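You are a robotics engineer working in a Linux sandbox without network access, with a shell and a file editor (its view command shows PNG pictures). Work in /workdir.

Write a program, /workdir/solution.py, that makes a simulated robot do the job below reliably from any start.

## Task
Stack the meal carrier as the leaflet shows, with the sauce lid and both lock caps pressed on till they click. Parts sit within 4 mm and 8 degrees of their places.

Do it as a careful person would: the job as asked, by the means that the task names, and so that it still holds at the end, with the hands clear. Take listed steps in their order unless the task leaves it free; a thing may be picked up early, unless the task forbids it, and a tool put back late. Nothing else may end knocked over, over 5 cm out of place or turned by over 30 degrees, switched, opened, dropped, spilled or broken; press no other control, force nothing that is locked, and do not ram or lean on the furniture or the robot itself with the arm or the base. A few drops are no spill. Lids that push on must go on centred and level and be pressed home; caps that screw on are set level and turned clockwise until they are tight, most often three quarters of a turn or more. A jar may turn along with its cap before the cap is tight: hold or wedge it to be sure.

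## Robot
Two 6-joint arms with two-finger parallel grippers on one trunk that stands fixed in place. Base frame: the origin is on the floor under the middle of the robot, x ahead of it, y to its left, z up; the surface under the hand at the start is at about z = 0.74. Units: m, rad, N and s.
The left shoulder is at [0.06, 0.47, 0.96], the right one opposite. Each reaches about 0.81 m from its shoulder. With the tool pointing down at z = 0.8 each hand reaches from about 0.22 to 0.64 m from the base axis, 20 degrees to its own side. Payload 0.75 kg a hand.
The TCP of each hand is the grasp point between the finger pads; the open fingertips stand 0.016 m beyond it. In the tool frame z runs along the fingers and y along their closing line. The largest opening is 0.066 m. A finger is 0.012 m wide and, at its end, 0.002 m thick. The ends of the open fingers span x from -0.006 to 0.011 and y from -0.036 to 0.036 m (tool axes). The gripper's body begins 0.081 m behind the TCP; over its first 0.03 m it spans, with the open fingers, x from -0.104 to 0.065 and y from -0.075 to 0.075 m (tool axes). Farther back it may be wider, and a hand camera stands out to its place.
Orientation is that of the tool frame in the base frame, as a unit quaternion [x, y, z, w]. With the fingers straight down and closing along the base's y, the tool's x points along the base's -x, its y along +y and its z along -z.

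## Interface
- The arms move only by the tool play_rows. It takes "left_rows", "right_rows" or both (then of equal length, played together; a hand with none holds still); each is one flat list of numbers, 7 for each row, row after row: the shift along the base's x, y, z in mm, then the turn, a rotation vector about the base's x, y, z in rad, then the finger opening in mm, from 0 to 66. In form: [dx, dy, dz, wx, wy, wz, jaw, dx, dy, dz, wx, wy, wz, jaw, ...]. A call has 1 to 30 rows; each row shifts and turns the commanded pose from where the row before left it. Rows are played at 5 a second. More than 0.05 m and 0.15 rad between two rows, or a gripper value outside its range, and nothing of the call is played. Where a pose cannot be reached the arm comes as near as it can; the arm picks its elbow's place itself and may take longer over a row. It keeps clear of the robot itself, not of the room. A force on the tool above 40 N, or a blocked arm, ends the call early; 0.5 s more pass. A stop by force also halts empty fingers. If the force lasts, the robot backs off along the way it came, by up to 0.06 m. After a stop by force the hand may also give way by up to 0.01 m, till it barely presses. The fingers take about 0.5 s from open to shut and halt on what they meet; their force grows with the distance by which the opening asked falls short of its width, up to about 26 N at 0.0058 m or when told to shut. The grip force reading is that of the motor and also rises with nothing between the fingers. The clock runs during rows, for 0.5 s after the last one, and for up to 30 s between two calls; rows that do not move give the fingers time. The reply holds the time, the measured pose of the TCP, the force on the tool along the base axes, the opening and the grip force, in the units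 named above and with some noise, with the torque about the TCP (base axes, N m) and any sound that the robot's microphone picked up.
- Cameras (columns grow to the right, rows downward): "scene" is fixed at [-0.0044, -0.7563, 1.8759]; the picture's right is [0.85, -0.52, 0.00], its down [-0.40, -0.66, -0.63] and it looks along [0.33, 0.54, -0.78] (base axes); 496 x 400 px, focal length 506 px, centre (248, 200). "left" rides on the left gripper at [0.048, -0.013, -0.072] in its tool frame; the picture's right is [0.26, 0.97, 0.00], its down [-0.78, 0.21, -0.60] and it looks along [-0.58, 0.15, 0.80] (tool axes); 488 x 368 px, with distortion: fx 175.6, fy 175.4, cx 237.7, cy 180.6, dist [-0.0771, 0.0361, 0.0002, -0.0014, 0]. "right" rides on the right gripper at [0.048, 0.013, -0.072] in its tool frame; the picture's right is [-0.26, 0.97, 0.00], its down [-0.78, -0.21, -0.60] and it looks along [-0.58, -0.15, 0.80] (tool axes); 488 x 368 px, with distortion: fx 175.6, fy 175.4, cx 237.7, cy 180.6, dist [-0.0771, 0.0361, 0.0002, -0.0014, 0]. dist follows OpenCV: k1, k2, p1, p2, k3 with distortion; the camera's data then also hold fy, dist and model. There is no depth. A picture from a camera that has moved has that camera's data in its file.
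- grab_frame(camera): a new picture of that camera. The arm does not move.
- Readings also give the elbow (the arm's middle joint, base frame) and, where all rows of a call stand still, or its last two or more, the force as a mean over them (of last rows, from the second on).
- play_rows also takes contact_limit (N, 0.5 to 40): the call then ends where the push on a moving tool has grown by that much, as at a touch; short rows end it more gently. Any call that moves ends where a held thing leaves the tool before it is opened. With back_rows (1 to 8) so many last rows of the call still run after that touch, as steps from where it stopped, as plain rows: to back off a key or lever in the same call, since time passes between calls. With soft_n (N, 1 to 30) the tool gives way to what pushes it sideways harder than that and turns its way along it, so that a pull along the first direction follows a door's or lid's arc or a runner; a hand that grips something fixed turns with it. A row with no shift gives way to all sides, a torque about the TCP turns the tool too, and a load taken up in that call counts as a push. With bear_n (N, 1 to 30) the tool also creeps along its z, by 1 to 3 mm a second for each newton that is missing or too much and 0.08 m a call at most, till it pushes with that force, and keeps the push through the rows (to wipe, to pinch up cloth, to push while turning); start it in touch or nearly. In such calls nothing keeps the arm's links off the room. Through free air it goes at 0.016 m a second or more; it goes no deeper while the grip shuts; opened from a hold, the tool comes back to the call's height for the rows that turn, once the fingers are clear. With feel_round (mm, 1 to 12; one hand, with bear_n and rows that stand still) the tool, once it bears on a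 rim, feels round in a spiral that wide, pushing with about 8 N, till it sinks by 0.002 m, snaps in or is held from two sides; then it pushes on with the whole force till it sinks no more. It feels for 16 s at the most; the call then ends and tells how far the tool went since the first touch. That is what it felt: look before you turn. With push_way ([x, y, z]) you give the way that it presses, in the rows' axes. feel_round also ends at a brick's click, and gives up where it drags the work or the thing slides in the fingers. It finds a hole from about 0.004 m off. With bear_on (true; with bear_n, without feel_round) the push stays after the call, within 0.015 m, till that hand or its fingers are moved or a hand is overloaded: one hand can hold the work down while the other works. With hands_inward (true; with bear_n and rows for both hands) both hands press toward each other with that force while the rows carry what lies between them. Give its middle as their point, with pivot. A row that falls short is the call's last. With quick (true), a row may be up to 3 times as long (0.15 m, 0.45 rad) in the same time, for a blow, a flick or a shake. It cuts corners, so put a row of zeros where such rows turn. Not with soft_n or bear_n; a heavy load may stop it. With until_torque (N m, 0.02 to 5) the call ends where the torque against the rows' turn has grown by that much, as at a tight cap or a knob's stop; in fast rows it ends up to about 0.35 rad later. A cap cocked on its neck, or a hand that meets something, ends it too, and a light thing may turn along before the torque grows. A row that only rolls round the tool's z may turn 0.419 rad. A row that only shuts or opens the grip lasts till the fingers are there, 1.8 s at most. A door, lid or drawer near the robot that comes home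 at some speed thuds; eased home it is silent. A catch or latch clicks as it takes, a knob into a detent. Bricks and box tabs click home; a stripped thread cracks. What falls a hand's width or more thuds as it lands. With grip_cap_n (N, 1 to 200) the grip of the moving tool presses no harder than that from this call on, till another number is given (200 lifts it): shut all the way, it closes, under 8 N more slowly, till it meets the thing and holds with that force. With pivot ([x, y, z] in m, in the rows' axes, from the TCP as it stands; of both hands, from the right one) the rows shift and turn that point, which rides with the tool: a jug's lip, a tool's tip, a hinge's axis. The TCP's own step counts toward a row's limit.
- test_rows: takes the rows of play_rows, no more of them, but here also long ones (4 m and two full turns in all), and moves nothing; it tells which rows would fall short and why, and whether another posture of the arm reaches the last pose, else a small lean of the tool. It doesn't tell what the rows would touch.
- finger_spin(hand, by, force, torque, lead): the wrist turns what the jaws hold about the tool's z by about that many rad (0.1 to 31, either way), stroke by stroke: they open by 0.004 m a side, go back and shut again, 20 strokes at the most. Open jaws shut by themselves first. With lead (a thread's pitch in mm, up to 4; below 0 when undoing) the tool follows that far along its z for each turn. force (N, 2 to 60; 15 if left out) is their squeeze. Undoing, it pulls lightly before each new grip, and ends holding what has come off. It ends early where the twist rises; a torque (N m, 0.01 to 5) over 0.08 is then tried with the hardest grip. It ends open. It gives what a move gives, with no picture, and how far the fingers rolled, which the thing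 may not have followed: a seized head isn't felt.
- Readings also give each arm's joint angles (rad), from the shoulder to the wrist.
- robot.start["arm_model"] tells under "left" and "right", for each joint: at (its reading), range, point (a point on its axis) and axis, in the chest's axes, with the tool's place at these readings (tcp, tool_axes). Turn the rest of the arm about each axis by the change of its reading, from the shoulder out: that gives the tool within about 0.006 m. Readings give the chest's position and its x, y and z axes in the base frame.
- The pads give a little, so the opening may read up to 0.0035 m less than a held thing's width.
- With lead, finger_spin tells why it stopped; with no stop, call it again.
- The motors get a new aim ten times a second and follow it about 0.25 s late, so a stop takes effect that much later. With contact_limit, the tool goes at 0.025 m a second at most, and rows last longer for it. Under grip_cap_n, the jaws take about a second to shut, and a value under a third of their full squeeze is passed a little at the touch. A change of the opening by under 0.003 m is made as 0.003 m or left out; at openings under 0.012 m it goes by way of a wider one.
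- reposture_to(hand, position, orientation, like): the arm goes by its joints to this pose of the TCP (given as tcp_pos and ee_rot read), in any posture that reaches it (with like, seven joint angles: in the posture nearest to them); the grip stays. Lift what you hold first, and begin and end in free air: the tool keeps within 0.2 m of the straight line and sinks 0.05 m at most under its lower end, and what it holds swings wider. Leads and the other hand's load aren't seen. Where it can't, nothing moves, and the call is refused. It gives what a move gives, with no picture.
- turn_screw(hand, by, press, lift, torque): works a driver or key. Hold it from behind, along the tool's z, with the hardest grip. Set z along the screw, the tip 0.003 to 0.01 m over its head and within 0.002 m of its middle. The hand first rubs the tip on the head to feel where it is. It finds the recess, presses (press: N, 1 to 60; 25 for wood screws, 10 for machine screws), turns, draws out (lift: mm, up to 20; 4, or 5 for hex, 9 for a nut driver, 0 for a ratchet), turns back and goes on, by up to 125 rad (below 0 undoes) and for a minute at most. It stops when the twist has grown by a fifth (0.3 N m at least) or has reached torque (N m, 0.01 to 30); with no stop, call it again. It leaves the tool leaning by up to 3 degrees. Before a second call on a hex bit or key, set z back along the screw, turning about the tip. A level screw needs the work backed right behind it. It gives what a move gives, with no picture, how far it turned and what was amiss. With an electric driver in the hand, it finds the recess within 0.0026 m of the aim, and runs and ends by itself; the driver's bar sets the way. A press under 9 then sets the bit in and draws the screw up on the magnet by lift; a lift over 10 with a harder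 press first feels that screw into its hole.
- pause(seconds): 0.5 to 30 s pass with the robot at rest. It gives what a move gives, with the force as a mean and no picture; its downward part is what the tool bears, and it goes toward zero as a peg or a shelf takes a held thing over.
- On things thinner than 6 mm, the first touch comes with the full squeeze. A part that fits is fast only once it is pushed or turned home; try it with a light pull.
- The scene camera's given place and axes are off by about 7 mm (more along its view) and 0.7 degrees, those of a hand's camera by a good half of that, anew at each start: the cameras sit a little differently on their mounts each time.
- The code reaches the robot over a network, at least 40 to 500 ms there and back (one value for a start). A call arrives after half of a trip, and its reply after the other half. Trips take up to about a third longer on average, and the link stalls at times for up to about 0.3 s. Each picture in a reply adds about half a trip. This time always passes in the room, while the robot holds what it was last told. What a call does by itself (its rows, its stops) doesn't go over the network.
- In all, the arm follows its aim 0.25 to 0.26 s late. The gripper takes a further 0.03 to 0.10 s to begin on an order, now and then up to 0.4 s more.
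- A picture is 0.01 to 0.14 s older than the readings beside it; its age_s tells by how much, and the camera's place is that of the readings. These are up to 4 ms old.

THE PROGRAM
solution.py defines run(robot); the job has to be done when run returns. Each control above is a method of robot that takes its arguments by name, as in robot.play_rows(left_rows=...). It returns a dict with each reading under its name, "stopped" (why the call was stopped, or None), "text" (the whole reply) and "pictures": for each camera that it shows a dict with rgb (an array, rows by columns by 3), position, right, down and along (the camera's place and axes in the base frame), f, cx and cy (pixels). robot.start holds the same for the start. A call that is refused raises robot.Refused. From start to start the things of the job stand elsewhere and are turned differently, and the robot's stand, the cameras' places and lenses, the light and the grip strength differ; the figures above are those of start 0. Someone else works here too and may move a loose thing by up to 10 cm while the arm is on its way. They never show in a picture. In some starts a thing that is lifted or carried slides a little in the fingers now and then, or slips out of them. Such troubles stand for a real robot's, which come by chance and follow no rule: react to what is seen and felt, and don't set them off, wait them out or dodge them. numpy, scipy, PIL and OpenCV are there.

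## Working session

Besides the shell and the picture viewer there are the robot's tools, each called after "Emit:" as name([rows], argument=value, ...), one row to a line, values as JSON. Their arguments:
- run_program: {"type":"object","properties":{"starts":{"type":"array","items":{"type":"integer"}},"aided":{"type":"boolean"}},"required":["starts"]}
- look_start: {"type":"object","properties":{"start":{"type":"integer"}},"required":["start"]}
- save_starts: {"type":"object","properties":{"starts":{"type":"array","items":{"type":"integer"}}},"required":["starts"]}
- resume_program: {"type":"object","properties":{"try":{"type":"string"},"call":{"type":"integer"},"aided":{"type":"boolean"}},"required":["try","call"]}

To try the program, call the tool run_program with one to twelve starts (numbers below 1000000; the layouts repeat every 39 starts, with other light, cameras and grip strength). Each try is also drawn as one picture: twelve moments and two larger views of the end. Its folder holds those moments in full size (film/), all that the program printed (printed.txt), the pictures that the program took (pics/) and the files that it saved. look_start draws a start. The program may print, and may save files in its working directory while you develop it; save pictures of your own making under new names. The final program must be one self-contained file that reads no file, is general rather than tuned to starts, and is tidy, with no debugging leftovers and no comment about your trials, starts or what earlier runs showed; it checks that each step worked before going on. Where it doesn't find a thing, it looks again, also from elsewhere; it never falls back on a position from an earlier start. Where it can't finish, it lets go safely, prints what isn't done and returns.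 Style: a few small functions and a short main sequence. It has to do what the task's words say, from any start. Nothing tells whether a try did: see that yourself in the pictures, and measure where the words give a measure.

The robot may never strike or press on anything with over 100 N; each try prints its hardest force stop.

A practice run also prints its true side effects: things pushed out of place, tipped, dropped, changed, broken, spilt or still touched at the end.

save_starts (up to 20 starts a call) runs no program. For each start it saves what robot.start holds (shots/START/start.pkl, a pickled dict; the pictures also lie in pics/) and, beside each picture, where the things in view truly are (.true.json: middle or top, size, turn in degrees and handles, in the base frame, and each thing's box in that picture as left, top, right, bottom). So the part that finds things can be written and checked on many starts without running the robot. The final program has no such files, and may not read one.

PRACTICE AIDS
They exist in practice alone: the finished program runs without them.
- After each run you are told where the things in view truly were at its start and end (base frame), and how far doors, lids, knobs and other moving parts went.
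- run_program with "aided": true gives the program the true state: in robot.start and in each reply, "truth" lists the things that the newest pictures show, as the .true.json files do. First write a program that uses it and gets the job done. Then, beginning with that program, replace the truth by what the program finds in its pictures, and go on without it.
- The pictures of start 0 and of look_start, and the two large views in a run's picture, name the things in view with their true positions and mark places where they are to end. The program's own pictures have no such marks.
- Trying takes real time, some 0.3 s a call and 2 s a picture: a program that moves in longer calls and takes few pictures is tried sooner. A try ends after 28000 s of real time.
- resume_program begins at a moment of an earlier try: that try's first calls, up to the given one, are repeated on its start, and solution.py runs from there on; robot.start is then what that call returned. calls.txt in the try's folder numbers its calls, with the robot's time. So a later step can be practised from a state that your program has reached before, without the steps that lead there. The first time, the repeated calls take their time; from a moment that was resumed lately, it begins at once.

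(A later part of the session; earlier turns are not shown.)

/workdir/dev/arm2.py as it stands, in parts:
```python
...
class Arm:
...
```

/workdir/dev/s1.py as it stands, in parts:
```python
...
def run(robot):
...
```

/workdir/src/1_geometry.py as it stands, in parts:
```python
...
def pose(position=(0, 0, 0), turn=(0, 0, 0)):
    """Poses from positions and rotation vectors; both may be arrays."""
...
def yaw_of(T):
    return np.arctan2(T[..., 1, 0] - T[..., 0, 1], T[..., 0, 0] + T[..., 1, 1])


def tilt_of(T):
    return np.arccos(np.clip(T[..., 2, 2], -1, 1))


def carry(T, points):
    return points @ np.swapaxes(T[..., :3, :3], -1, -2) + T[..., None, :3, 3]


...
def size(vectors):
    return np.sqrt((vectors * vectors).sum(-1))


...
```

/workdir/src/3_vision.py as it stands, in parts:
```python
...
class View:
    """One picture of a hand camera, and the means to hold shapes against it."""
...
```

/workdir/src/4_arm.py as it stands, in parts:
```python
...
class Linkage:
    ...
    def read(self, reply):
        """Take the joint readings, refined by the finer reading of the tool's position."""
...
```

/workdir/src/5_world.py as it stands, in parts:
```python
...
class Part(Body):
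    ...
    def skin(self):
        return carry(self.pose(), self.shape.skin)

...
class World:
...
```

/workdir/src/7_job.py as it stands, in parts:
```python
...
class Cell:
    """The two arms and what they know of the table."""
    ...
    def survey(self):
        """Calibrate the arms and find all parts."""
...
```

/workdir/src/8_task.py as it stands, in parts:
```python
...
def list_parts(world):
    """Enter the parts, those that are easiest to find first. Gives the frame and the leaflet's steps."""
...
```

```bash
cd /workdir; cat src/6_*.py src/7_*.py
```

```text
# ---------------------------------------------------------------- finding room for the arms

SLEEVE = Tube(32, 0, 0, 300, step=16).skin
BACK = shift(z=-0.07)       # from a grip, back along the fingers
LIFT = shift(z=0.04)


def arm_skin(arm, q, hand):
    """Points on the hand (given in the tool's frame) and on the forearm, for the joint readings q."""
    frames = arm.links(q)
    return np.concatenate([carry(frames[-1], hand), carry(frames[2], SLEEVE)], axis=-2)


def loaded_hand(arm):
    """Points on the gripper and on what it holds, in the tool's frame."""
    hand = hand_shape(round(arm.width / MM if arm.held else arm.jaw)).skin
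    return np.vstack([hand, carry(arm.held.local, arm.held.shape.skin[::2])]) if arm.held else hand


class Room:
    """What an arm has to keep clear of: some points, the table, the trunk and the unseen far corner."""

    def __init__(self, clouds):
        self.tree = cKDTree(np.vstack(clouds), balanced_tree=False, compact_nodes=False)

    def gaps(self, points):
        x, y, z = np.moveaxis(points, -1, 0)
        return np.min([self.tree.query(points, distance_upper_bound=0.035)[0].clip(None, 0.035), z - TABLE,
                       np.maximum(x - 0.12, np.maximum(z - 1, abs(y) - 0.25)), np.maximum(0.72 - x, y + 0.58)], axis=0)

    def crowding(self, arm, q, opening):
        """The cost of how near things come at these postures; fingertips may come nearer than the rest."""
        hand = hand_shape(opening).skin
        hand = hand[hand[:, 2] < 0.008]
        leeway = np.r_[np.interp(hand[:, 2], [-0.06, 0], [1, 1.7]), np.ones(len(SLEEVE))]
        gap = (self.gaps(arm_skin(arm, q, hand)) * leeway).min()
        return 8 * max(0, 1 - gap / 0.022) ** 2 if gap > 0.0065 else np.inf

    def passable(self, arm, hand, ends, gaps, margin):
        """Whether the way between two postures keeps the margin, or at least gains room away from its ends."""
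        travel = size(np.diff(arm_skin(arm, np.linspace(*ends, 5), hand[::40]), axis=0)).sum(0).max()
        shares = spread(0, 1, 0.012 / (travel + 1e-9))
        need = np.minimum(gaps[0] + 0.1 * travel * shares, gaps[1] + 0.1 * travel * (1 - shares)).clip(None, margin)
        q = ends[0] + shares[:, None] * (ends[1] - ends[0])
        if arm.held:
            tilts = tilt_of(arm.links(q)[-1] @ arm.held.local)
            if tilts.max() > max(tilts[[0, -1]]) + 20 * DEG:
                return False
        return all((self.gaps(arm_skin(arm, q[i::4], hand)).min(1) > need[i::4] - 0.003).all()
                   for i in range(min(4, len(q))))

    def route(self, arm, goal, margin):
        """Postures that lead to the goal, by a lazily checked road map. None if there are none."""
        hand, ends = loaded_hand(arm), np.array([arm.q, goal])
        gaps = self.gaps(arm_skin(arm, ends, hand)).min(1)
        if self.passable(arm, hand, ends, gaps, margin):
            return [goal]
        nodes = waypoints(arm, ends)
        room = self.gaps(arm_skin(arm, nodes, hand[::3])).min(1)
        nodes, gaps = np.vstack([ends, nodes[room > margin]]), np.r_[gaps, room[room > margin]]
        lengths, checked = size((nodes[:, None] - nodes) * [1, 1.2, 0.8, 0.4, 0.4, 0.3]) + 0.05, set()
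        for _ in range(200):
            before, path = dijkstra(lengths, indices=0, return_predecessors=True)[1], [1]
            if before[1] < 0:
                return None
            while path[0]:
                path.insert(0, before[path[0]])
            for edge in zip(path, path[1:]):
                if edge not in checked and not self.passable(arm, hand, nodes[[*edge]], gaps[[*edge]], margin):
                    lengths[edge] = np.inf
                    break
                checked.add(edge)
            else:
                return list(nodes[path[1:]])
        return None


def waypoints(arm, ends, count=90):
    """Postures above, and a little beside, the direct way between two postures."""
    T = arm.links(ends[0] + DICE.uniform(-0.5, 1.5, (600, 1)).clip(0, 1) * (ends[1] - ends[0]))[-1]
    inward = unit((arm.shoulder - T[:, :3, 3]) * [1, 1, 0]) * DICE.uniform(0, 0.15, (600, 1))
    aside = (inward + DICE.normal(0, 0.04, (600, 3))) * DICE.uniform(-0.3, 1, (600, 1)).clip(0)
    T[:, :3, 3] += aside + DICE.uniform(0, 0.27, (600, 1)) * [0, 0, 1]
    q = arm.joints(T)
    return q[np.isfinite(arm.strain(q)) & (T[:, 2, 3] < 1.12)][:count]


def cheapest(costs, extra):
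    """The index with the least cost plus extra cost, where the extra is dear to work out and never negative."""
    best, least = None, np.inf
    for index in zip(*np.unravel_index(np.argsort(costs, axis=None), costs.shape)):
        if not costs[index] < least:
            break
        total = costs[index] + extra(*index)
        if total < least:
            best, least = index, total
    return best


def effort(arm, T):
    """The cost of runs of tool poses (along the last axis but two) for the arm, from its joints and its tilt."""
    q = arm.joints(T)
    unbroken = (abs(np.diff(q, axis=-2)) < 1.2).all((-1, -2))
    return np.where(unbroken, arm.strain(q).max(-1), np.inf) + (tilt_of(-T[..., 0, :, :]) / (42 * DEG)) ** 2


Plan = namedtuple("Plan", "arm grip reach course")


def choose(arms, world, part, courses, prices=0):
    """The best arm and grip to take the part with, and the best of the courses (runs of its poses) to give it."""
    grips, leans = part.hold.grips, part.hold.leans
    takes = part.pose() @ grips[:, None] @ leans
    takes = np.stack([takes, takes @ BACK @ shift(z=0.035), takes @ BACK, LIFT @ takes], axis=2)
    puts = courses[:, None] @ grips[:, None]
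    puts = np.concatenate([puts, puts[:, :, -1:] @ np.array([BACK @ shift(z=0.035), BACK])], axis=2)
    taking = np.array([effort(arm, takes) + size(turn_of(leans)) / (2 * DEG) for arm in arms])
    costs = taking.min(-1)[:, None] + np.array([effort(arm, puts) for arm in arms]) + prices
    rooms = [Room([other.skin() for other in world.others(without)]) for without in (None, part)]
    known = {}

    def crowding(a, stage, T):
        key = a, stage, (T[[0, -1]].round(3) + 0.0).tobytes()
        if key not in known:
            known[key] = rooms[stage].crowding(arms[a], arms[a].joints(T), part.hold.opening)
        return known[key]

    def extra(a, course, grip):
        first = crowding(a, 0, takes[grip, taking[a, grip].argmin(), :3])
        return first if first == np.inf else first + crowding(a, 1, puts[course, grip])

    best = cheapest(costs, extra)
    if best is None:
        return None
    a, course, grip = best
    return Plan(arms[a], grips[grip], grips[grip] @ leans[taking[a, grip].argmin()], course)


def vantage(arm, room, points, screens, ranges, shun=None):
    """A posture in which the arm's camera sees the points, if it can from another side than the place `shun`."""
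    spot = (points.min(0) + points.max(0)) / 2
    bearing, dip, distance, roll = (grid.ravel() for grid in np.meshgrid(
        np.arange(0, 360, 20) * DEG, np.array([25, 38, 51, 64, 77]) * DEG, ranges, np.array([0, 140, 180, 220]) * DEG))
    sights = shift(*spot) @ about(2, bearing) @ about(1, 90 * DEG + dip) @ shift(z=-distance)
    q = arm.joints(sights @ about(2, roll) @ about(1, 9 * DEG) @ shift(*-arm.camera.local[:3, 3]))
    costs = arm.strain(q) + ((dip - 46 * DEG) / (25 * DEG)) ** 2 + (distance - ranges[0]) / 0.06 + np.sin(roll) ** 2
    if shun is not None:
        costs += 4 * (sights[:, :3, 2] @ unit(spot - shun)).clip(0) ** 2

    def extra(i):
        if room.gaps(arm_skin(arm, q[i], hand_shape(66).skin)).min() < 0.026:
            return np.inf
        hidden = [solid.hides(carry(inv(T), points), carry(inv(T), sights[i, None, :3, 3])[0])
                  for shape, T in screens for solid in shape.solids]
        return 5 * np.any(hidden, axis=0).mean() if hidden else 0

    best = cheapest(costs, extra)
    return None if best is None else q[best]


# ---------------------------------------------------------------- looking, taking and setting down

# Right-hand poses that together show the whole table: x, y, z, bearing, tilt, roll. The first is the place of rest.
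SURVEY = [(0.30, -0.44, 1.05, 10, 0, 0), (0.50, -0.50, 1.05, -10, 22, 10), (0.42, -0.36, 1.06, 15, 0, -85),
          (0.50, -0.22, 1.05, 5, 20, -10), (0.37, -0.16, 1.05, 25, 48, 0), (0.40, -0.12, 1.04, 80, 18, 0),
          (0.29, -0.14, 1.04, -10, 5, 0), (0.42, -0.38, 1.07, -15, -8, 10)]
SLIDE = np.array([1 * DEG, 4 * DEG, 1.5 * DEG, 2 * MM, 0.4 * MM, 2 * MM])     # of a part between the pads


def survey_posture(arm, x, y, z, bearing, tilt, roll):
    return arm.joints(shift(x, y * arm.sign, z) @ about(2, bearing * arm.sign * DEG)
                      @ about(1, np.pi - tilt * DEG) @ about(2, roll * arm.sign * DEG))


class Cell:
    """The two arms and what they know of the table."""

    def __init__(self, robot):
        self.robot, self.world = robot, World()
        self.arms = [Arm(robot, self.world.belief, side) for side in ("left", "right")]

    def other(self, arm):
        return self.arms[arm is self.arms[0]]

    def room(self, arm, *clouds):
        other = self.other(arm)
        return Room([part.skin() for part in self.world.others(arm.held)]
                    + [arm_skin(other, other.q, loaded_hand(other)), *clouds])

    def move(self, arm, q):
        room = self.room(arm)
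        path = np.isfinite(q).all() and (room.route(arm, q, 0.022) or room.route(arm, q, 0.008))
        if not path or not arm.follow(path):
            raise Trouble("there is no free way")

    def park(self, arm):
        q = survey_posture(arm, *SURVEY[0])
        if size(q - arm.q) > 0.15:
            self.move(arm, q)

    def grab(self, arm):
        other = self.other(arm)
        picture = self.robot.grab_frame(camera=arm.side)["pictures"][arm.side]
        return View(arm, picture, [(hand_shape(round(other.width / MM)), other.pose())])

    def look(self, arm, part):
        """Take a picture and learn from it. Tells how well the part fits it; None if it is out of sight."""
        view = self.grab(arm)
        near = [other for other in self.world.others() if size(other.pose()[:2, 3] - part.pose()[:2, 3]) < 0.2]
        match = self.world.update(view, near).get(part)
        return match and match.quality

    def sweep(self, arm):
        """Pictures from all of the arm's survey poses."""
        views = []
        for place in SURVEY:
            arm.follow([survey_posture(arm, *place)])
            views.append(self.grab(arm))
        arm.follow([survey_posture(arm, *SURVEY[0])])
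        return views

    def survey(self):
        """Calibrate the arms and find all parts."""
        for arm in self.arms:
            T = shift(x=-0.02, z=max(0, 1.04 - arm.pose()[2, 3])) @ arm.pose()
            wrist = T[:3, 3] - HAND * T[:3, 2] - arm.shoulder
            arm.line(shift(*wrist * min(0, 0.59 / size(wrist) - 1)) @ T, 0.03)
            arm.follow([survey_posture(arm, *SURVEY[0])])
        views = [view for arm in self.arms for view in self.sweep(arm)]
        start = self.world.belief.cov.copy()
        self.world.calibrate(views)
        chart = Chart(views)
        for part in self.world.parts:
            if part.name != "divider":
                self.spot(part, chart, 0.15)
        self.world.replay(views, start)

    def spot(self, part, chart, least):
        """Search the chart for the part. Tells whether it is there."""
        rating, T = self.world.search(part, chart)
        if rating > least:
            part.reset(T, part.doubt(*(0.1, 2, 3, 0.3) if tilt_of(T) < 0.01 else (5, 5, 3, 3)))
            part.known = True
        return rating > least

    def close_views(self, part, count):
        """Pictures of the part's last place from several sides, taken with a free hand."""
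        points, views = part.skin()[::20], []
        ranges = [0.17 + np.ptp(points, axis=0).max() * 0.8, 0.33]
        arms = sorted((arm for arm in self.arms if not arm.held), key=lambda arm: size(arm.shoulder - points[0]))
        for arm in arms[:1] * count:
            self.park(self.other(arm))
            arm.jaw = 66
            q = vantage(arm, self.room(arm), points, self.world.screens(part), ranges,
                        views[-1].pose[:3, 3] if views else None)
            if q is not None:
                self.move(arm, q)
                views.append(self.grab(arm))
                self.world.update(views[-1], self.world.others(part))
        return views

    def find(self, part):
        """Look for a part again: round its last place, then all over the table."""
        last, views = part.pose()[:2, 3], self.close_views(part, 2)
        if not self.spot(part, Chart(views, last - 0.16, last + 0.16), 0.3):
            for arm in self.arms:
                self.park(arm)
            views = [view for arm in self.arms if not arm.held for view in self.sweep(arm)]
            if not self.spot(part, Chart(views), 0.2):
                raise Trouble("it is nowhere to be seen")
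        for view in views:
            self.world.update(view, [part])

    def pick(self, part, plan):
        arm, hold = plan.arm, part.hold
        self.park(self.other(arm))
        arm.jaw = hold.opening
        self.move(arm, arm.joints(part.pose() @ plan.reach @ BACK))
        part.loosen(part.doubt(0.3, 2, 3, 0.3))
        if (self.look(arm, part) or 0) < 0.35:
            raise Trouble("it is not where it was")
        arm.line(part.pose() @ plan.reach @ shift(z=-0.003), contact_limit=22)
        self.look(arm, part)
        arm.home_in(part.pose() @ plan.reach, 0.0011)
        arm.grip(0)
        if not max(0.0007, hold.width - 0.005) < arm.width < hold.width + 0.003:
            self.withdraw(arm, hold.opening)
            raise Trouble("the fingers missed it")
        slip = inv(hold.pads) @ inv(arm.pose()) @ part.pose() @ plan.grip @ hold.pads
        slip = pose(slip[:3, 3] * [1, 0, 1], turn_of(slip) * [0, 1, 0])
        part.reset(arm.pose() @ hold.pads @ slip @ inv(plan.grip @ hold.pads),
                   SLIDE * [1.5, 0.5, 3 if part.shape.turns else 1, 0.6, 1, 0.6], arm, plan.grip @ hold.pads)
        arm.held = part

    def withdraw(self, arm, opening):
        arm.grip(opening)
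        arm.line(arm.pose() @ BACK, 0.025)

    def release(self, arm, T, sigma, base=None):
        """Let go of what the arm holds; it is taken to come to rest at T."""
        part, arm.held = arm.held, None
        part.reset(T, sigma, base)
        self.withdraw(arm, part.hold.opening)

    def put_aside(self, part, reserved):
        """Take a part to a free place on the table where it is easy to pick up, clear of the reserved points."""
        spots, prices = free_spots(self, part, reserved)
        plan = choose(self.arms, self.world, part, np.stack([LIFT @ spots, spots], axis=1), prices[:, None])
        if not plan:
            raise Trouble("it cannot be reached")
        arm, spot = plan.arm, spots[plan.course]
        self.pick(part, plan)
        arm.line(LIFT @ arm.pose())
        self.move(arm, arm.joints(LIFT @ spot @ inv(part.local)))
        arm.line(spot @ inv(part.local), 0.01, contact_limit=20)
        arm.press(spot @ inv(part.local), 1)
        self.release(arm, spot, part.doubt(0.1, 4, 4, 0.2))
        self.look(arm, part)


def free_spots(cell, part, reserved, count=60):
    """The best poses in which to leave a part on the table, and their prices."""
    taken = cKDTree(np.vstack([other.skin() for other in cell.world.others(part)] + [reserved])[:, :2])
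    places = np.array(corners(spread(0.27, 0.62, 0.02), spread(-0.46, 0.5, 0.02), [TABLE]))
    yaws = np.arange(0, 180, 30 if part.shape.turns else 180) * DEG
    spots = (shift(*places.T)[:, None] @ about(2, yaws)).reshape(-1, 4, 4)
    outline = part.shape.skin[::len(part.shape.skin) // 80 + 1]
    gaps = taken.query(carry(spots, outline)[..., :2], distance_upper_bound=0.07)[0].min(1).clip(None, 0.07)
    reach = np.min([size(spots[:, :2, 3] - arm.shoulder[:2]) for arm in cell.arms], axis=0)
    prices = 10 * (1 - gaps / 0.07) ** 2 + ((reach - 0.42) / 0.15) ** 2 + 3 * size(spots[:, :2, 3] - part.pose()[:2, 3])
    best = [i for i in np.argsort(prices)[:count] if gaps[i] > 0.012]
    if not part.shape.turns:
        yaws = np.arange(0, 360, 30) * DEG
        return (spots[best[::5], None] @ about(2, yaws)).reshape(-1, 4, 4), np.repeat(prices[best[::5]], len(yaws))
    return np.concatenate([spots[best], spots[best] @ about(2, np.pi)]), np.tile(prices[best], 2)
```

```bash
cd /workdir; cat src/8_*.py; cat dev/lib.py dev/plan.py; ls dev
```

```text
# ---------------------------------------------------------------- the frame

ROD, ROD_TOP = 0.071, 0.938
WORKPLACE = np.array([0.325, 0.005])     # where both hands reach over the rods


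def off_workplace(T):
    """How far frame poses lie from the workplace, as a share of what is allowed."""
    return size((T[..., :2, 3] - WORKPLACE) / [0.04, 0.04])


def drags(frame):
    """Courses on which the frame trails behind one of its rods to the workplace, and which rod leads (0 or 1)."""
    courses, rods = [], []
    for rod in (0, 1):
        start = frame.pose() @ about(2, rod * np.pi)
        grip = (start @ shift(x=ROD))[:3, 3]
        ways = np.array(corners(spread(0.22, 0.44, 0.015), spread(-0.12, 0.12, 0.015), [grip[2]])) - grip
        ways = ways[:, None] * np.linspace(0, 1, 7)[:, None]
        heading = np.arctan2(ways[:, -1:, 1], ways[:, -1:, 0])
        skew = 2 * np.arctan(np.tan((yaw_of(start) - heading) / 2) * np.exp(-size(ways) / 0.16))
        T = shift(*np.moveaxis(grip + ways, -1, 0)) @ about(2, heading + skew) @ shift(x=-ROD) @ about(2, rod * np.pi)
        courses.append(T[(off_workplace(T[:, -1]) < 0.6) & (abs(skew[:, 0]) < 125 * DEG)])
        rods += [rod] * len(courses[-1])
    return np.concatenate(courses), np.array(rods)


def blockers(world, frame, course):
    """The parts in the way of the frame on a course, and the ground that it needs."""
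    foot = frame.shape.skin[frame.shape.skin[:, 2] < 0.001][::5]
    ground = carry(course, foot).reshape(-1, 3)
    tree = cKDTree(ground[:, :2])
    return [part for part in world.others(frame)
            if part.hold and tree.query(part.skin()[::5, :2], distance_upper_bound=0.02)[0].min() < 0.02], ground


def bring_frame(cell, frame):
    """One step toward having the frame at the workplace: clear a part out of its way, or drag it there."""
    courses, rods = drags(frame)
    prices = np.array([3 * len(blockers(cell.world, frame, course)[0]) for course in courses]) + 3 * off_workplace(courses[:, -1])
    on_rod = frame.hold.grips[:, 0, 3] < 0
    plan = choose(cell.arms, cell.world, frame, courses, np.where(rods[:, None] == on_rod, prices[:, None], np.inf))
    if not plan:
        raise Trouble("its rods cannot be reached")
    arm, course = plan.arm, courses[plan.course]
    parts, ground = blockers(cell.world, frame, course)
    if parts:
        return attempt(cell, parts[0], cell.put_aside, np.vstack([ground, rim(0.13, 0, 0.01) + [*WORKPLACE, 0]]))
    cell.pick(frame, plan)
    for T in course:
        arm.line(shift(z=0.016) @ T @ plan.grip, 0.012, touching=True, rest=0)
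    arm.line(course[-1] @ plan.grip, 0.008, touching=True)
    cell.release(arm, course[-1], frame.doubt(0.1, 10, 10, 0.2))
    cell.find(frame)


# ---------------------------------------------------------------- stacking

Seat = namedtuple("Seat", "base local entry snaps")


def seat(base, height, entry, x=0, yaw=0, snaps=False):
    """A part's place on another, and from how far above it is lowered in; in mm and degrees."""
    return Seat(base, shift(x * MM, 0, height * MM) @ about(2, yaw * DEG), entry * MM, snaps)


def hover(seat):
    """How far above its seat a part is clear of the rods."""
    return max(seat.entry + 0.015, ROD_TOP + 0.007 - (seat.base.pose() @ seat.local)[2, 3])


def astray(part, T, tilt):
    """Whether the part is away from the pose T."""
    error = inv(T) @ part.pose()
    yaw = np.sin(yaw_of(error)) * bool(part.shape.turns)
    return size(error[:2, 3]) > 0.004 or abs(error[2, 3]) > 0.0035 or tilt_of(error) > tilt * DEG or abs(yaw) > 0.1


def inspect(cell, part, base, *arms):
    """Look at a held part and at what it goes on; both may have shifted."""
    part.loosen(SLIDE * 0.6, inv(part.local) @ part.hold.pads)
    for other in cell.world.others():
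        if base.rides_on(other):
            other.loosen(other.doubt(0.1, 0.4, 0.4, 0.1) * (1 if other.parent else 2))
    return max(cell.look(arm, part) or 0 for arm in arms)


def post_watcher(cell, arm, part, tool, seat):
    """Bring the other hand's camera to where it sees the part go in, out of the working arm's way."""
    watcher, hand = cell.other(arm), loaded_hand(arm)
    poses = np.array([tool(height) for height in spread(0, hover(seat), 0.04)] + [tool(0) @ BACK])
    postures = arm.joints(poses)
    swept = arm_skin(arm, postures[np.isfinite(postures[:, 0])], hand).reshape(-1, 3)
    points = carry(tool(seat.entry - 0.01) @ part.local, part.shape.edges[::4, :3])
    screens = [(hand_shape(round(arm.width / MM)), tool(seat.entry))]
    screens += [(other.shape, other.pose()) for other in cell.world.others(part) if other.pose()[2, 3] > 0.743]
    watcher.jaw = 66
    q = vantage(watcher, cell.room(watcher, swept), points, screens, [0.17, 0.2, 0.23, 0.27],
                (tool(seat.entry) @ arm.camera.local)[:3, 3])
    if q is not None:
        cell.move(watcher, q)
    return watcher


def insert(cell, arm, part, seat):
    """Lower the held part into its seat, watched from two sides, and press it home if it snaps."""
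    def goal(height):
        return shift(z=height) @ seat.base.pose() @ seat.local

    def tool(height):
        return goal(height) @ inv(part.local)

    cell.move(arm, arm.joints(tool(hover(seat))))
    inspect(cell, part, seat.base, arm)
    watcher = post_watcher(cell, arm, part, tool, seat)
    arm.line(tool(hover(seat)))
    depth = seat.entry - 0.026 if seat.entry > 0.04 else 0
    for _ in range(4):
        arm.line(tool(seat.entry), contact_limit=22)
        inspect(cell, part, seat.base, arm, watcher)
        arm.home_in(tool(seat.entry), 0.0006)
        arm.heard = ""
        arm.line(tool(depth + 0.002), 0.005, touching=True, contact_limit=22)
        arm.press(tool(depth), 2)
        inspect(cell, part, seat.base, arm, watcher)
        if "snap" not in arm.heard and astray(part, goal(depth), 10):
            continue
        if depth:
            arm.line(tool(0.003), 0.01, touching=True, contact_limit=22)
            arm.press(tool(0), 2)
        for force in (7, 10, 13, 16):
            if seat.snaps and "snap" not in arm.heard:
                arm.press(tool(0), force)
        if not seat.snaps or "snap" in arm.heard:
            arm.press(tool(0), 0)
            cell.release(arm, goal(0), part.doubt(2, 2, 1.5, 1.5), seat.base)
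            return watcher
    raise Trouble("it does not go in")


def stack(cell, part, seat):
    """Take a part to its seat, by way of a handier place if need be, and check that it sits there."""
    turns = about(2, np.arange(0, 360, 180 if part.shape.turns else 15) * DEG)
    seats = seat.base.pose() @ seat.local @ turns
    courses = shift(z=np.array([hover(seat), seat.entry, 0])) @ seats[:, None]
    plan = choose(cell.arms, cell.world, part, courses)
    if not plan:
        cell.put_aside(part, rim(0.14, 0, 0.01) + [*WORKPLACE, 0])
        plan = choose(cell.arms, cell.world, part, courses)
    if not plan:
        raise Trouble("no grip suits its place")
    cell.pick(part, plan)
    plan.arm.line(LIFT @ plan.arm.pose(), 0.01)
    seat = seat._replace(local=seat.local @ turns[plan.course])
    watcher = insert(cell, plan.arm, part, seat)
    seen = max(cell.look(arm, part) or 0 for arm in (plan.arm, watcher))
    if not seat.snaps and (seen < 0.25 or astray(part, seat.base.pose() @ seat.local, 4)):
        raise Trouble("it does not sit right")


def attempt(cell, part, action, *arguments):
    """Try an action on a part a few times, finding the part again after each mishap."""
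    for tries_left in range(3, -1, -1):
        try:
            return action(part, *arguments)
        except Trouble as trouble:
            print(f"{part.name}: {trouble}")
            if not tries_left:
                raise
            for arm in cell.arms:
                if arm.held:
                    arm.held = None
                    part.reset(part.pose(), part.doubt(1, 1, 1, 1))
                    cell.withdraw(arm, 66)
            cell.find(part)


def all_round(height):
    return shift(z=height * MM) @ about(2, np.arange(0, 180, 15) * DEG)


def list_parts(world):
    """Enter the parts, those that are easiest to find first. Gives the frame and the leaflet's steps."""
    leaning = (-45, -35, -25, -15, 0, 15, 25, 35, 45)
    world.add("leaflet", leaflet_shape(), 0)
    pots = []
    for colour in ("blue", "yellow", "red"):
        bearings = np.array([20, 32] if colour == "blue" else [5, 18, 32])
        walls = about(2, np.r_[bearings, -bearings, 180 + bearings, 180 - bearings] * DEG) @ shift(0, 0.0563, 0.0395)
        pots.append(world.add(colour + " pot", pot_shape(colour), 60, hold(walls, (-25, -12, 0, 12, 25), 3, 26)))
    blue, yellow, red = pots
    lids = [world.add("lid", lid_shape(), 60, hold(all_round(11), leaning, 18, 44)) for _ in pots]
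    rods = np.concatenate([shift(x) @ all_round(125) for x in (ROD, -ROD)])
    frame = world.add("frame", frame_shape(), 62, hold(rods, (45, 60), 4, 44, depth=34))
    board = world.add("board", divider_shape(board_shape(), 50, 9), 0)
    divider = world.add("divider", divider_shape(), 5, hold(shift(np.array([-0.015, 0, 0.015]), 0, 0.0255), leaning[1:-1],
                                                             3, 26, leans=(0, -7, 7, -14, 14, -21, 21)))
    handle = world.add("handle", handle_shape(), 15, hold(shift(z=[0.0352]), leaning, 17, 44, depth=9))
    tub = world.add("sauce tub", puck_shape(20, 28, "yellow").circle(18, 28), 22, hold(all_round(19), leaning, 39, 62))
    sauce_lid = world.add("sauce lid", puck_shape(23.4, 9.4, "green"), 25, hold(all_round(7.5), leaning, 46, 66))
    caps = [world.add("lock cap", cap_shape(), 15, hold(all_round(13.5), leaning + (-55, 55), 19, 44)) for _ in range(2)]
    return frame, board, [
        (blue, seat(frame, 5, 163)), (divider, seat(blue, 3, 57, yaw=90)), (lids[0], seat(blue, 41, 20)),
        (yellow, seat(frame, 62, 106)), (tub, seat(yellow, 3, 13)), (sauce_lid, seat(tub, 22.4, 10, snaps=True)),
        (lids[1], seat(yellow, 41, 20)), (red, seat(frame, 119, 49)), (lids[2], seat(red, 41, 20)),
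        (handle, seat(frame, 176, 29)),
        (caps[0], seat(frame, 185, 18, x=71, snaps=True)), (caps[1], seat(frame, 185, 18, x=-71, snaps=True))]


def run(robot):
    cell = Cell(robot)
    frame, board, steps = list_parts(cell.world)
    cell.survey()
    divider = steps[1][0]
    board.shape, divider.known = board_shape(), True
    divider.reset(board.pose() @ shift(0, 0.05, 0.009), divider.doubt(0.5, 0.5, 1, 0.2), board)
    try:
        for _ in range(8):
            if off_workplace(frame.pose()) > 1:
                attempt(cell, frame, functools.partial(bring_frame, cell))
        for part, place in steps:
            attempt(cell, part, functools.partial(stack, cell), place)
        for arm in cell.arms:
            cell.park(arm)
    except Trouble as trouble:
        print("Not done:", trouble)
import sys,glob,pickle,time,os
os.environ.setdefault('OMP_NUM_THREADS','1');os.environ.setdefault('OPENBLAS_NUM_THREADS','1')
import numpy as np,cv2
cv2.setNumThreads(1)
np.set_printoptions(precision=4,suppress=True,linewidth=200)
for _f in sorted(glob.glob('/workdir/src/[0-9]_*.py')): exec(compile(open(_f).read(),_f,'exec'))
def tile(ims,cols,dst):
    h=max(i.shape[0] for i in ims);w=max(i.shape[1] for i in ims);o=np.zeros((h*((len(ims)+cols-1)//cols),w*cols,3),'uint8')
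    for n,i in enumerate(ims): o[h*(n//cols):h*(n//cols)+i.shape[0],w*(n%cols):w*(n%cols)+i.shape[1]]=i
    cv2.imwrite(dst,o)
def canvas(v,k=1,mask=True):
    im=(v.rgb[...,::-1]*255).astype('uint8')
    im=cv2.resize(im,None,fx=k,fy=k,interpolation=cv2.INTER_CUBIC)
    if mask:
        m=cv2.resize(v.free,None,fx=k,fy=k,interpolation=0).astype('uint8');c,_=cv2.findContours(m,cv2.RETR_LIST,cv2.CHAIN_APPROX_NONE);cv2.drawContours(im,c,-1,(255,0,255),1)
    return im
def dots(im,px,k=1,col=(0,255,0)):
    for p in (px+.5)*k-.5:
        x,y=int(round(p[0])),int(round(p[1]))
        if 0<=x<im.shape[1]-1 and 0<=y<im.shape[0]-1: im[y:y+1+(k>2),x:x+1+(k>2)]=col
    return im
def true_pose(t):
    c=t['centre'];return shift(c[0],c[1],t['foot_top_z'][0])@about(2,t['yaw']*DEG)
"""planner test: ideal arms, perfect sight"""
from lib import *
sys.path.insert(0,'/workdir')
from tab2 import truth
NAMES={'blue pot':'blue carrier pot','yellow pot':'yellow carrier pot','red pot':'red carrier pot','lid':'carrier lid','frame':'carrier frame','handle':'carrier handle','leaflet':'meal carrier leaflet','board':'drying board','divider':'pot divider'}
def layout(i):
    T=truth(i)
    for r in glob.glob('/workdir/runs/*_start%d/log.pkl'%i):
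        if '019' in r:
            for e in pickle.load(open(r,'rb')):
                if e[0]=='pic':
                    for x in e[2]['truth']:
                        if 'pizza' not in x['name'] and not any(x['name']==t['name'] and size(np.subtract(x['centre'],t['centre']))<.01 for t in T): T.append(x)
    return T
class Robot:
    def __init__(s,i):
        s.start=pickle.load(open(f'/workdir/shots/{i}/start.pkl','rb'));s.d=dict(s.start);s.L={k:Linkage(Belief(),k) for k in('left','right')};s.P={};s.clock=0;s.pics=0
        for k,a in s.L.items(): a.read(s.d);s.P[k]=a.links(a.q-SAG)[-1]
    def play_rows(s,contact_limit=None,**kw):
        s.d=dict(s.d,stopped=None,text='',heard='snap');s.clock+=.9
        for k,a in s.L.items():
            if k+'_rows' in kw:
                T=s.P[k]
                for r in np.reshape(kw[k+'_rows'],(-1,7)):
                    assert size(r[:3])<50 and size(r[3:6])<.15,r
                    p=T[:3,3]+r[:3]/1000;T=pose(turn=r[3:6])@T;T[:3,3]=p;s.clock+=max(.2,size(r[:3])/25*bool(contact_limit))
                    q=a.joints(T);assert np.isfinite(q).all();a.q=a.q+0;a.q=np.clip(a.q,q+SAG-FRICTION,q+SAG+FRICTION)
                s.P[k]=T;s.d[k+'_joint angles']=np.insert(a.q,2,0);s.d[k+'_tcp_pos']=a.pose()[:3,3];s.d[k+'_grip_width']=r[6]/1000 or s.want
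        return s.d
def test(i,verbose=0):
    T=layout(i);rb=Robot(i);out=[];t0=time.time()
    def survey(cell):
        for arm in cell.arms: arm.follow([survey_posture(arm,*SURVEY[0])])
        left=list(T)
        for p in cell.world.parts:
            c=[t for t in left if t['name']==NAMES.get(p.name,p.name)]
            if c:
                t=c[0];left.remove(t);X=true_pose(t)
                if t['tilt']>80: X=shift(*t['centre'])@about(2,t['yaw']*DEG)@LYING
                elif t['tilt']: X=shift(z=.006)@X
            elif p.name=='board': X=true_pose([t for t in T if 'div' in t['name']][0])@shift(0,-.05,-.009)
            elif p.name=='leaflet': X=shift(max(.76,max(t['centre'][0] for t in T if abs(t['centre'][1])<.25)+.17),.05,.74)@about(2,-np.pi/2)
            else: X=shift(.3,-.55-.06*len(out),.74);out.append('MISSING '+p.name)
            p.reset(X,np.zeros(6));p.known=True
    def look(cell,arm,part): rb.pics+=1;return 1
    pick0,aside0=ORIG
    def pick(cell,part,plan):
        rb.want=part.hold.width;X=part.pose()@plan.reach
        out.append('%s:%s%d%s'%(part.name.split()[-1][:3] if 'sauce' not in part.name else 's'+part.name[6],plan.arm.side[0],tilt_of(-X)/DEG+.5,'' if np.allclose(plan.grip,plan.reach) else '~%d'%(size(turn_of(inv(plan.grip)@plan.reach))/DEG+.5)));pick0(cell,part,plan)
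    def aside(cell,part,r): out.append('(');aside0(cell,part,r);out.append(')')
    Cell.survey,Cell.look,Cell.find,Cell.pick,Cell.put_aside=survey,look,lambda c,p:0,pick,aside
    globals()['print']=lambda *a:out.append('!!'+' '.join(map(str,a)))
    try: run(rb)
    except Exception as e:
        if verbose: raise
        out.append('CRASH '+repr(e))
    del globals()['print']
    print(i,' '.join(out),'sim %d pics %d cpu %d'%(rb.clock,rb.pics,time.time()-t0),flush=True)
ORIG=Cell.pick,Cell.put_aside
if __name__=='__main__':
    for i in eval(sys.argv[1]): test(i,len(sys.argv)>2)
arm1.py
arm2.py
base.py
c1.py
c2.py
c3.py
c4.py
c5.py
d1.py
d2.py
d3.py
d4.py
d5.py
d6.py
e1.py
e2.py
e3.py
e4.py
f1.py
f2.py
f3.py
fake.py
g1.py
g2.py
lib.py
notes.py
p1.py
p10.py
p2.py
p3.py
p4.py
p5.py
p6.py
p7.py
p8.py
p9.py
plan.py
s1.py
s2.py
vis0.py
```

```bash
cd /workdir/dev; (python plan.py "range(1,20)" > ../v/plan_a.txt 2>&1 &) ; (python plan.py "range(20,39)" > ../v/plan_b.txt 2>&1 &) ; cat d6.py; cat ../tab2.py | head -30; cat ../solution.py | tail -50
```

```text
from d1 import *
def do(run,verbose=0):
    T,P=load(run);w=World();A={s:Linkage(w.belief,s) for s in('left','right')};V=[];t0=time.time();DBG.clear()
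    for k,d,pic in P: A[k].read(d);V.append(View(A[k],pic))
    start=w.belief.cov.copy();marks=w.calibrate(V);t1=time.time()
    def err(p,names):
        c=[t for t in T if any(n in t['name'] for n in names)]
        if not c: return 'none'
        t=min(c,key=lambda t:size(p[:2,3]-t['centre'][:2]));return ((p[:2,3]-t['centre'][:2])/MM).round().astype(int).tolist(),round((yaw_of(p)/DEG-t['yaw']+90)%180-90)
    print(run,'marks',[err(m.pose(),['r pot','carrier lid'])[0] for m in marks],'%.0fs'%(t1-t0))
    if verbose: [print('   ',d) for d in DBG]
    SH=shapes();SH['drying board']=divider_shape(board_shape(),50,9);chart=Chart(V);out=[]
    for n,full,r in [('leaflet','meal carrier leaflet',0),('blue','blue carrier pot',60),('yellow','yellow carrier pot',60),('red','red carrier pot',60)]+[('lid','carrier lid',60)]*3+[('frame','carrier frame',62),('board','drying board',0),('handle','carrier handle',15),('tub','sauce tub',22),('sauce','sauce lid',25),('cap','lock cap',15),('cap','lock cap',15)]:
        p=w.add(n,SH[full],r);DBG.clear();q,X=w.search(p,chart)
        if X is not None: p.reset(X,doubt(.1,2,3,.2));p.known=True
        alt=[d[1][0] for d in DBG if size(d[1][1][:2,3]-X[:2,3])>.02 and max(map(abs,(err(d[1][1],[full])[0])))>15]
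        out.append('%s %.2f/%.2f %s'%(n,q,max(alt+[0]),err(X,[full]) if X is not None else None))
    print('  ',' | '.join(out),'%.0fs'%(time.time()-t1),flush=True)
if __name__=='__main__':
    if sys.argv[1] in '01': [do(r) for r in sorted(glob.glob('runs/019_*'))[int(sys.argv[1])::2]]
    else: do(sys.argv[1],1)
import json,glob,pickle,collections,numpy as np
import cv2
def truth(i):
    T={}
    for c in ('scene','left','right'):
        try: t=json.load(open(f'shots/{i}/pics/000_{c}.true.json'))['things']
        except Exception as e: continue
        for x in t: T[(x['name'],tuple(x['centre']))]=x
    return [x for x in T.values() if 'pizza' not in x['name']]
if __name__=='__main__':
  W=400;H=330
  im=np.full((H*7,W*6,3),255,np.uint8)
  col={'blue':(255,0,0),'yellow':(0,200,230),'red ':(0,0,255)}
  for i in range(40):
    ox,oy=W*(i%6),H*(i//6)
    P=lambda x,y:(int(ox+W/2-y*300),int(oy+H-(x+0.05)*300))
    cv2.putText(im,str(i),(ox+5,oy+20),0,0.7,(0,0,0),2)
    cv2.rectangle(im,(ox,oy),(ox+W,oy+H),(0,0,0))
    for s in (1,-1):
        cv2.circle(im,P(.06,.47*s),4,(0,0,0),-1)
    for x in truth(i):
        if x.get('tilt',0)>0 or (x['name'] in('sauce tub','sauce lid','lock cap') and x['foot_top_z'][0]!=0.74): print(i,x['name'],x['centre'],x['yaw'],x['tilt'],x['foot_top_z'])
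        c=x['centre'];a=np.radians(x['yaw']);u=np.array([np.cos(a),np.sin(a)]);v=np.array([-u[1],u[0]]);s=x['size']
        cc=(90,90,90)
        for k in col:
            if x['name'].startswith(k): cc=col[k]
        if x['name']=='sauce lid': cc=(0,170,0)
        if x['name']=='sauce tub': cc=(0,140,255)
        if x['name']=='lock cap': cc=(0,0,0)
        if 'pot' in x['name'] and 'div' not in x['name'] or 'frame' in x['name']:
    def pic(s,tag='',cam=None,show=()):
        d=s.r.grab_frame(camera=cam or s.side);LOG.append(('pic',tag,d,s.d));s.T={}
        for x in d.get('truth') or []:
            s.T[x['name']]=x
            if any(k in x['name'] for k in show): print('  T',tag,x['name'],x['centre'],x['yaw'],x['tilt'],x['foot_top_z'])
        return d
    def az(s,p): return np.degrees(np.arctan2(p[1]-s.sh[1],p[0]-s.sh[0]))
def tool(az,tilt=0,roll=0): return rz(rad(az))@ry(np.pi-rad(tilt))@rz(rad(roll))
def U(a): return np.array([np.cos(rad(a)),np.sin(rad(a)),0])
Z=np.array([0,0,1.])
def watch(a,P,az,el,dist,back=15):
    "camera on top of the tool, P seen along azimuth az, el degrees downward"
    R=tool(az,90-el,180)@ry(rad(back));d=tool(az,90-el,180)[:,2]
    a.go(np.array(P)-d*dist-R@[.048,.013*a.g,-.072],R,rest=2)
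def align(A,O,name,xy,yaw=None,z=None,tol=.7,n=2,tag=''):
    for i in range(n):
        O.pic(tag,show=[name,'frame']);t=O.T.get(name)
        if t is None: A.pic(tag,show=[name,'frame']);t=A.T[name]
        p,R=A.pose();c=np.array(t['centre']);dy=0 if yaw is None else (yaw-t['yaw']+90)%180-90
        c1=np.array([*xy,c[2] if z is None or i<n-1 else c[2]+z-t['foot_top_z'][0]]);D=rz(rad(dy))
        A.go(c1+D@(p-c),D@A.R,tol=tol,line=.02)

def pick(A,p,Q,jaw=66,h=.15):
    A.jaw=jaw;p=np.array(p)+Z*0;A.go(p+Z*h,Q);A.go(p+Z*.03,line=.03,tol=1);A.go(p,line=.015,tol=1.5);A.grip(0);A.up(h,.02)
def where(O,name='carrier frame'):
    O.pic();t=O.T[name];return np.array([*t['centre'][:2],0]),t['yaw']
def lid(L,R,xy,top,off=[0,0,0]):
    F,yaw=where(L);az=R.az(xy)+(50 if xy[0]<.4 else 0);Q=tool(az,25,0);pick(R,np.array([*xy,.747])-Q[:,2]*.016,Q,40);Q=tool(yaw+90,25,0);t=F-Q[:,2]*.016+off
    R.go(t+Z*.975-U(90)*.06,Q);R.go(t+Z*.975,Q);R.go(t+Z*(top-.009+.025),line=.02,tol=1);R.pic('lid own');L.pic('lid',show=['frame']);R.up(-.027,.005,contact_limit=8);R.grip(40);R.go(R.p-Q[:,2]*.08,line=.03);R.pic('lid done')
    print([(x['centre'],x['tilt'],x['foot_top_z']) for x in LOG[-1][2]['truth'] if x['name']=='carrier lid' and x['centre'][2]>.77])
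def pot(L,R,N,xy,dirn,top):
    R.go([.33,-.22,1.02],tool(70,30,90));watch(R,[.36,0,.94],90,25,.19,12);F,yaw=where(R)
    L.go([.35,.3,1.05],tool(0,0,0))
    pick(L,np.array([*xy,.791])+U(dirn)*.056,tool(dirn-90,0,0),30,.12);L.go([.38,.2,1.01],tool(yaw,0,0));L.go(F+U(yaw+90)*.056+Z*1.005,tool(yaw,0,0))
    align(L,R,N,F[:2],yaw,z=.918);R.pic('above',show=[N]);L.up(-.03,.004);R.pic('in',show=['frame',N]);L.up(top-.888+.008,.008);L.up(-.012,.004,contact_limit=8)
    L.grip(20);L.up(.06,.015);L.go(L.p+[-.02,.1,.08],line=.04);R.pic('end',show=['frame',N]);R.go([.3,-.25,1.05],tool(60,20,90))
    watch(L,F+Z*(top+.05),-90,50,.19,12)
CAL={k:(np.zeros(6),np.zeros(3)) for k in('left','right')}
SURVEY=[(.30,.44,1.05,10,0,0),(.50,.50,1.05,-10,22,10),(.42,.36,1.06,15,0,-85),(.50,.22,1.05,5,20,-10),(.37,.16,1.05,25,48,0),(.40,.12,1.04,80,18,0),(.29,.14,1.04,-10,5,0),(.42,.38,1.07,-15,-8,10)]
def spose(g,s): return np.array([s[0],-g*s[1],s[2]]),tool(g*s[3],s[4],g*s[5])
def run(robot):
    A=[Arm(robot,'left'),Arm(robot,'right')]
    for a in A:
        p=a.p+[-.02,0,0];p[2]=max(p[2],1.04)
        w=p+[0,0,.2]-a.sh;p=a.sh+w*min(1,.59/np.linalg.norm(w))-[0,0,.2]
        a.go(p,line=.03);a.go(*spose(a.g,SURVEY[0]))
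    for a in A:
        for s in SURVEY: a.go(*spose(a.g,s));a.pic()
        a.go(*spose(a.g,SURVEY[0]))
    save()
```

View /workdir/start0/pics/000_scene.png

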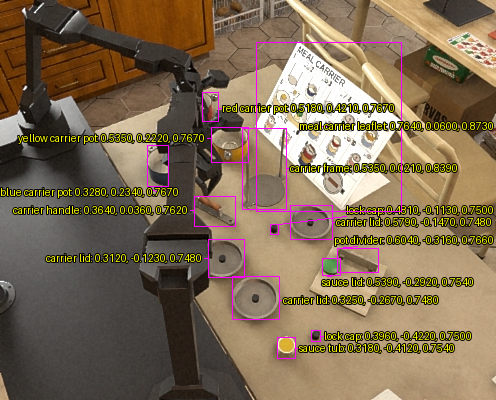

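```bash
cd /workdir/dev; head -30 d1.py; cat > sv.py <<'EOF'
"""offline survey test on the 019 logs"""
from lib import *
NAMES={'blue pot':'blue carrier pot','yellow pot':'yellow carrier pot','red pot':'red carrier pot','lid':'carrier lid','frame':'carrier frame','handle':'carrier handle','leaflet':'meal carrier leaflet','board':'drying board','divider':'pot divider'}
def load(run):
    T=[];P=[]
    for e in pickle.load(open(run+'/log.pkl','rb')):
        if e[0]=='pic':
            for x in e[2]['truth']:
                if 'pizza' not in x['name'] and not any(x['name']==t['name'] and size(np.subtract(x['centre'],t['centre']))<.01 for t in T): T.append(x)
            P.append(e)
    return T,P
def err(p,T):
    c=[t for t in T if t['name']==NAMES.get(p.name,p.name)]
    if not c: return 'none'
    X=p.pose();m=carry(X,(p.shape.skin.min(0)+p.shape.skin.max(0))[None]/2)[0] if p.name=='lock cap' else X[:3,3]
    t=min(c,key=lambda t:size(m[:2]-t['centre'][:2]))
    return ((m[:2]-t['centre'][:2])/MM).round().astype(int).tolist()+([round((yaw_of(X)/DEG-t['yaw']+90)%180-90)] if p.shape.turns else [])+(['tilt %d/%d'%(tilt_of(X)/DEG,t['tilt'])] if t['tilt'] or tilt_of(X)>.03 else [])
class Rb: pass
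def do(run):
    T,P=load(run);rb=Rb();rb.start=P[0][3];cell=Cell(rb);list_parts(cell.world);t0=time.time();out=[]
    def sweep(cell,arm):
        V=[]
        for e in P:
            if arm.side in e[2]['pictures']:
                arm.read(e[3]);V.append(View(arm,e[2]['pictures'][arm.side]))
        return V
    Cell.sweep=sweep;Arm.line=Arm.follow=lambda *a,**k:True
    s0=ORIG
    def search(w,p,c,*a,**k):
        r=s0(w,p,c,*a,**k);p.r=r[0];return r
    World.search=search
    cell.survey()
    print(run[-8:],' | '.join('%s %.2f %s'%(p.name,p.r,err(p,T)) for p in cell.world.parts if hasattr(p,'r')),'%.0fs'%(time.time()-t0),flush=True)
    return cell
ORIG=World.search
if __name__=='__main__':
    R=sorted(glob.glob('/workdir/runs/019_*'))
    for i in eval(sys.argv[1]): do(R[i])
EOF
sleep 200; cat ../v/plan_?.txt
```

```text
from lib import *
def load(run):
    L=pickle.load(open(run+'/log.pkl','rb'));T={};P=[]
    for e in L:
        if e[0]=='pic':
            for x in e[2]['truth']:
                if 'pizza' not in x['name']: T[x['name'],tuple(np.round(x['centre'][:2],2))]=x
            k=list(e[2]['pictures'])[0];P.append((k,e[3],e[2]['pictures'][k]))
    return list(T.values()),P
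def shapes():
    return {'carrier frame':frame_shape(),'blue carrier pot':pot_shape('blue'),'yellow carrier pot':pot_shape('yellow'),'red carrier pot':pot_shape('red'),'carrier lid':lid_shape(),'pot divider':divider_shape(),'sauce tub':puck_shape(20,28,'yellow').circle(18,28),'carrier handle':handle_shape(),'sauce lid':puck_shape(23.4,9.4,'green'),'lock cap':cap_shape(),'drying board':board_shape(),'meal carrier leaflet':leaflet_shape()}
def observe(v,part,screens,gate=.3):
    cam=v.arm.camera;v.pose=cam.pose();T=part.pose();e,s=v.visible(part.shape,T,screens)
    if len(e)<15: return None
    rel=inv(v.pose)@T;w=v.trace(e,rel)[3].sum()
    if w<8: return None
    H=adjoint(inv(T))@(part.jacobian()-cam.jacobian());S=H@part.belief.cov@H.T+np.diag(doubt(.15,.15,.25,.25)**2)
    step,post,q=v.fit(e,s,rel,S)
    if q>gate: part.belief.learn(H,S,step,post)
    return w,q,step
def calib(run):
    T,P=load(run);b=Belief();A={s:Linkage(b,s) for s in('left','right')};SH=shapes();parts=[]
    for t in T:
        if t['tilt']==0:
            p=Body(b,true_pose(t),doubt(.1,.3,.3,.2));p.shape=SH[t['name']];p.name=t['name'];parts.append(p)
    V=[]
    for k,d,pic in P: A[k].read(d);V.append(View(A[k],pic))
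    cov0=b.cov.copy()
    for it in range(2):
        b.cov=cov0.copy()
lock cap: it cannot be reached
lock cap: it cannot be reached
lock cap: it cannot be reached
lock cap: it cannot be reached
Not done: it cannot be reached
1 ( han:l0 ) ( sl:r0 ) fra:l60 pot:l25 div:r15 lid:r25 pot:l0 st:r0 sl:r0 lid:r25 pot:l0 lid:r15 han:l15 ( ( ( ( sim 534 pics 98 cpu 30
2 CRASH ValueError('max() iterable argument is empty') sim 5 pics 0 cpu 0
sauce lid: it cannot be reached
sauce lid: it cannot be reached
sauce lid: it cannot be reached
sauce lid: it cannot be reached
Not done: it cannot be reached
3 ( lid:r15 ) ( lid:r15 ) ( han:l0 ) fra:l60 pot:l25 div:r15 lid:r25 pot:l0 st:r0 ( ( ( ( sim 334 pics 56 cpu 19
4 CRASH ValueError('max() iterable argument is empty') sim 5 pics 0 cpu 0
5 ( pot:l0 ) ( han:l15 ) ( cap:l15 ) fra:r45 pot:l12 div:r15 lid:r25 pot:l0 st:r0 sl:r0 lid:r25 pot:l0 lid:r15 han:l15 cap:l0 cap:r15 sim 640 pics 119 cpu 38
6 CRASH ValueError('max() iterable argument is empty') sim 6 pics 0 cpu 0
7 ( pot:l0 ) ( han:l15 ) fra:r45 pot:l12 div:r15 lid:r0 pot:l0 ( st:r15 ) st:r0 sl:r0 lid:r0 pot:l0 lid:r15 han:l15 cap:r15 cap:r25 sim 631 pics 119 cpu 39
8 CRASH ValueError('max() iterable argument is empty') sim 5 pics 0 cpu 0
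sauce tub: it cannot be reached
sauce tub: it cannot be reached
sauce tub: it cannot be reached
sauce tub: it cannot be reached
Not done: it cannot be reached
9 ( han:r0 ) fra:l45 pot:l25 div:r15 lid:r25 pot:l0 ( ( ( ( sim 245 pics 41 cpu 18
10 CRASH ValueError('max() iterable argument is empty') sim 5 pics 0 cpu 0
11 ( han:l0 ) ( st:l15 ) fra:l60 pot:l25 div:r15 lid:r25 pot:l0 st:l0 sl:r0 lid:r25 pot:l0 lid:r15 han:l15 cap:r35 cap:r25 sim 607 pics 116 cpu 28
12 CRASH ValueError('max() iterable argument is empty') sim 5 pics 0 cpu 0
sauce lid: it cannot be reached
sauce lid: it cannot be reached
sauce lid: it cannot be reached
sauce lid: it cannot be reached
Not done: it cannot be reached
13 ( han:l15 ) fra:r60 pot:l25 div:r17~7 lid:r25 pot:l12 st:r0 ( ( ( ( sim 288 pics 50 cpu 19
14 CRASH ValueError('max() iterable argument is empty') sim 5 pics 0 cpu 0
15 CRASH ValueError('max() iterable argument is empty') sim 5 pics 0 cpu 0
16 CRASH ValueError('max() iterable argument is empty') sim 5 pics 0 cpu 0
20 CRASH ValueError('max() iterable argument is empty') sim 6 pics 0 cpu 0
21 CRASH ValueError('max() iterable argument is empty') sim 5 pics 0 cpu 0
22 CRASH ValueError('max() iterable argument is empty') sim 5 pics 0 cpu 0
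23 ( lid:r0 ) ( han:l0 ) fra:l60 pot:l25 div:r15 lid:r25 pot:l0 st:r0 ( sl:r35 ) sl:r0 lid:r25 pot:l0 lid:r15 han:l15 cap:r25 cap:r25 sim 650 pics 119 cpu 29
24 CRASH ValueError('max() iterable argument is empty') sim 5 pics 0 cpu 0
25 CRASH ValueError('max() iterable argument is empty') sim 5 pics 0 cpu 0
26 CRASH ValueError('max() iterable argument is empty') sim 5 pics 0 cpu 0
27 CRASH ValueError('max() iterable argument is empty') sim 5 pics 0 cpu 0
28 CRASH ValueError('max() iterable argument is empty') sim 5 pics 0 cpu 0
29 CRASH ValueError('max() iterable argument is empty') sim 5 pics 0 cpu 0
30 CRASH ValueError('max() iterable argument is empty') sim 5 pics 0 cpu 0
lock cap: it cannot be reached
lock cap: it cannot be reached
lock cap: it cannot be reached
lock cap: it cannot be reached
Not done: it cannot be reached
31 ( han:l0 ) ( st:l0 ) fra:r45 pot:l12 div:r15 lid:r25 pot:l0 st:l0 ( sl:r15 ) sl:r0 lid:r25 pot:l0 lid:r15 han:l15 ( ( ( ( sim 562 pics 101 cpu 38
32 CRASH ValueError('max() iterable argument is empty') sim 5 pics 0 cpu 0
33 CRASH ValueError('max() iterable argument is empty') sim 5 pics 0 cpu 0
34 CRASH ValueError('max() iterable argument is empty') sim 6 pics 0 cpu 0
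lock cap: it cannot be reached
lock cap: it cannot be reached
lock cap: it cannot be reached
lock cap: it cannot be reached
Not done: it cannot be reached
35 ( han:l0 ) fra:r45 pot:l12 div:r15 lid:r25 pot:l12 st:r0 ( sl:r25 ) sl:r0 lid:r25 pot:l0 lid:r15 han:l15 cap:r15 ( ( ( ( sim 562 pics 107 cpu 39
36 CRASH ValueError('max() iterable argument is empty') sim 5 pics 0 cpu 0
37 CRASH ValueError('max() iterable argument is empty') sim 5 pics 0 cpu 0
38 CRASH ValueError('max() iterable argument is empty') sim 5 pics 0 cpu 0
```

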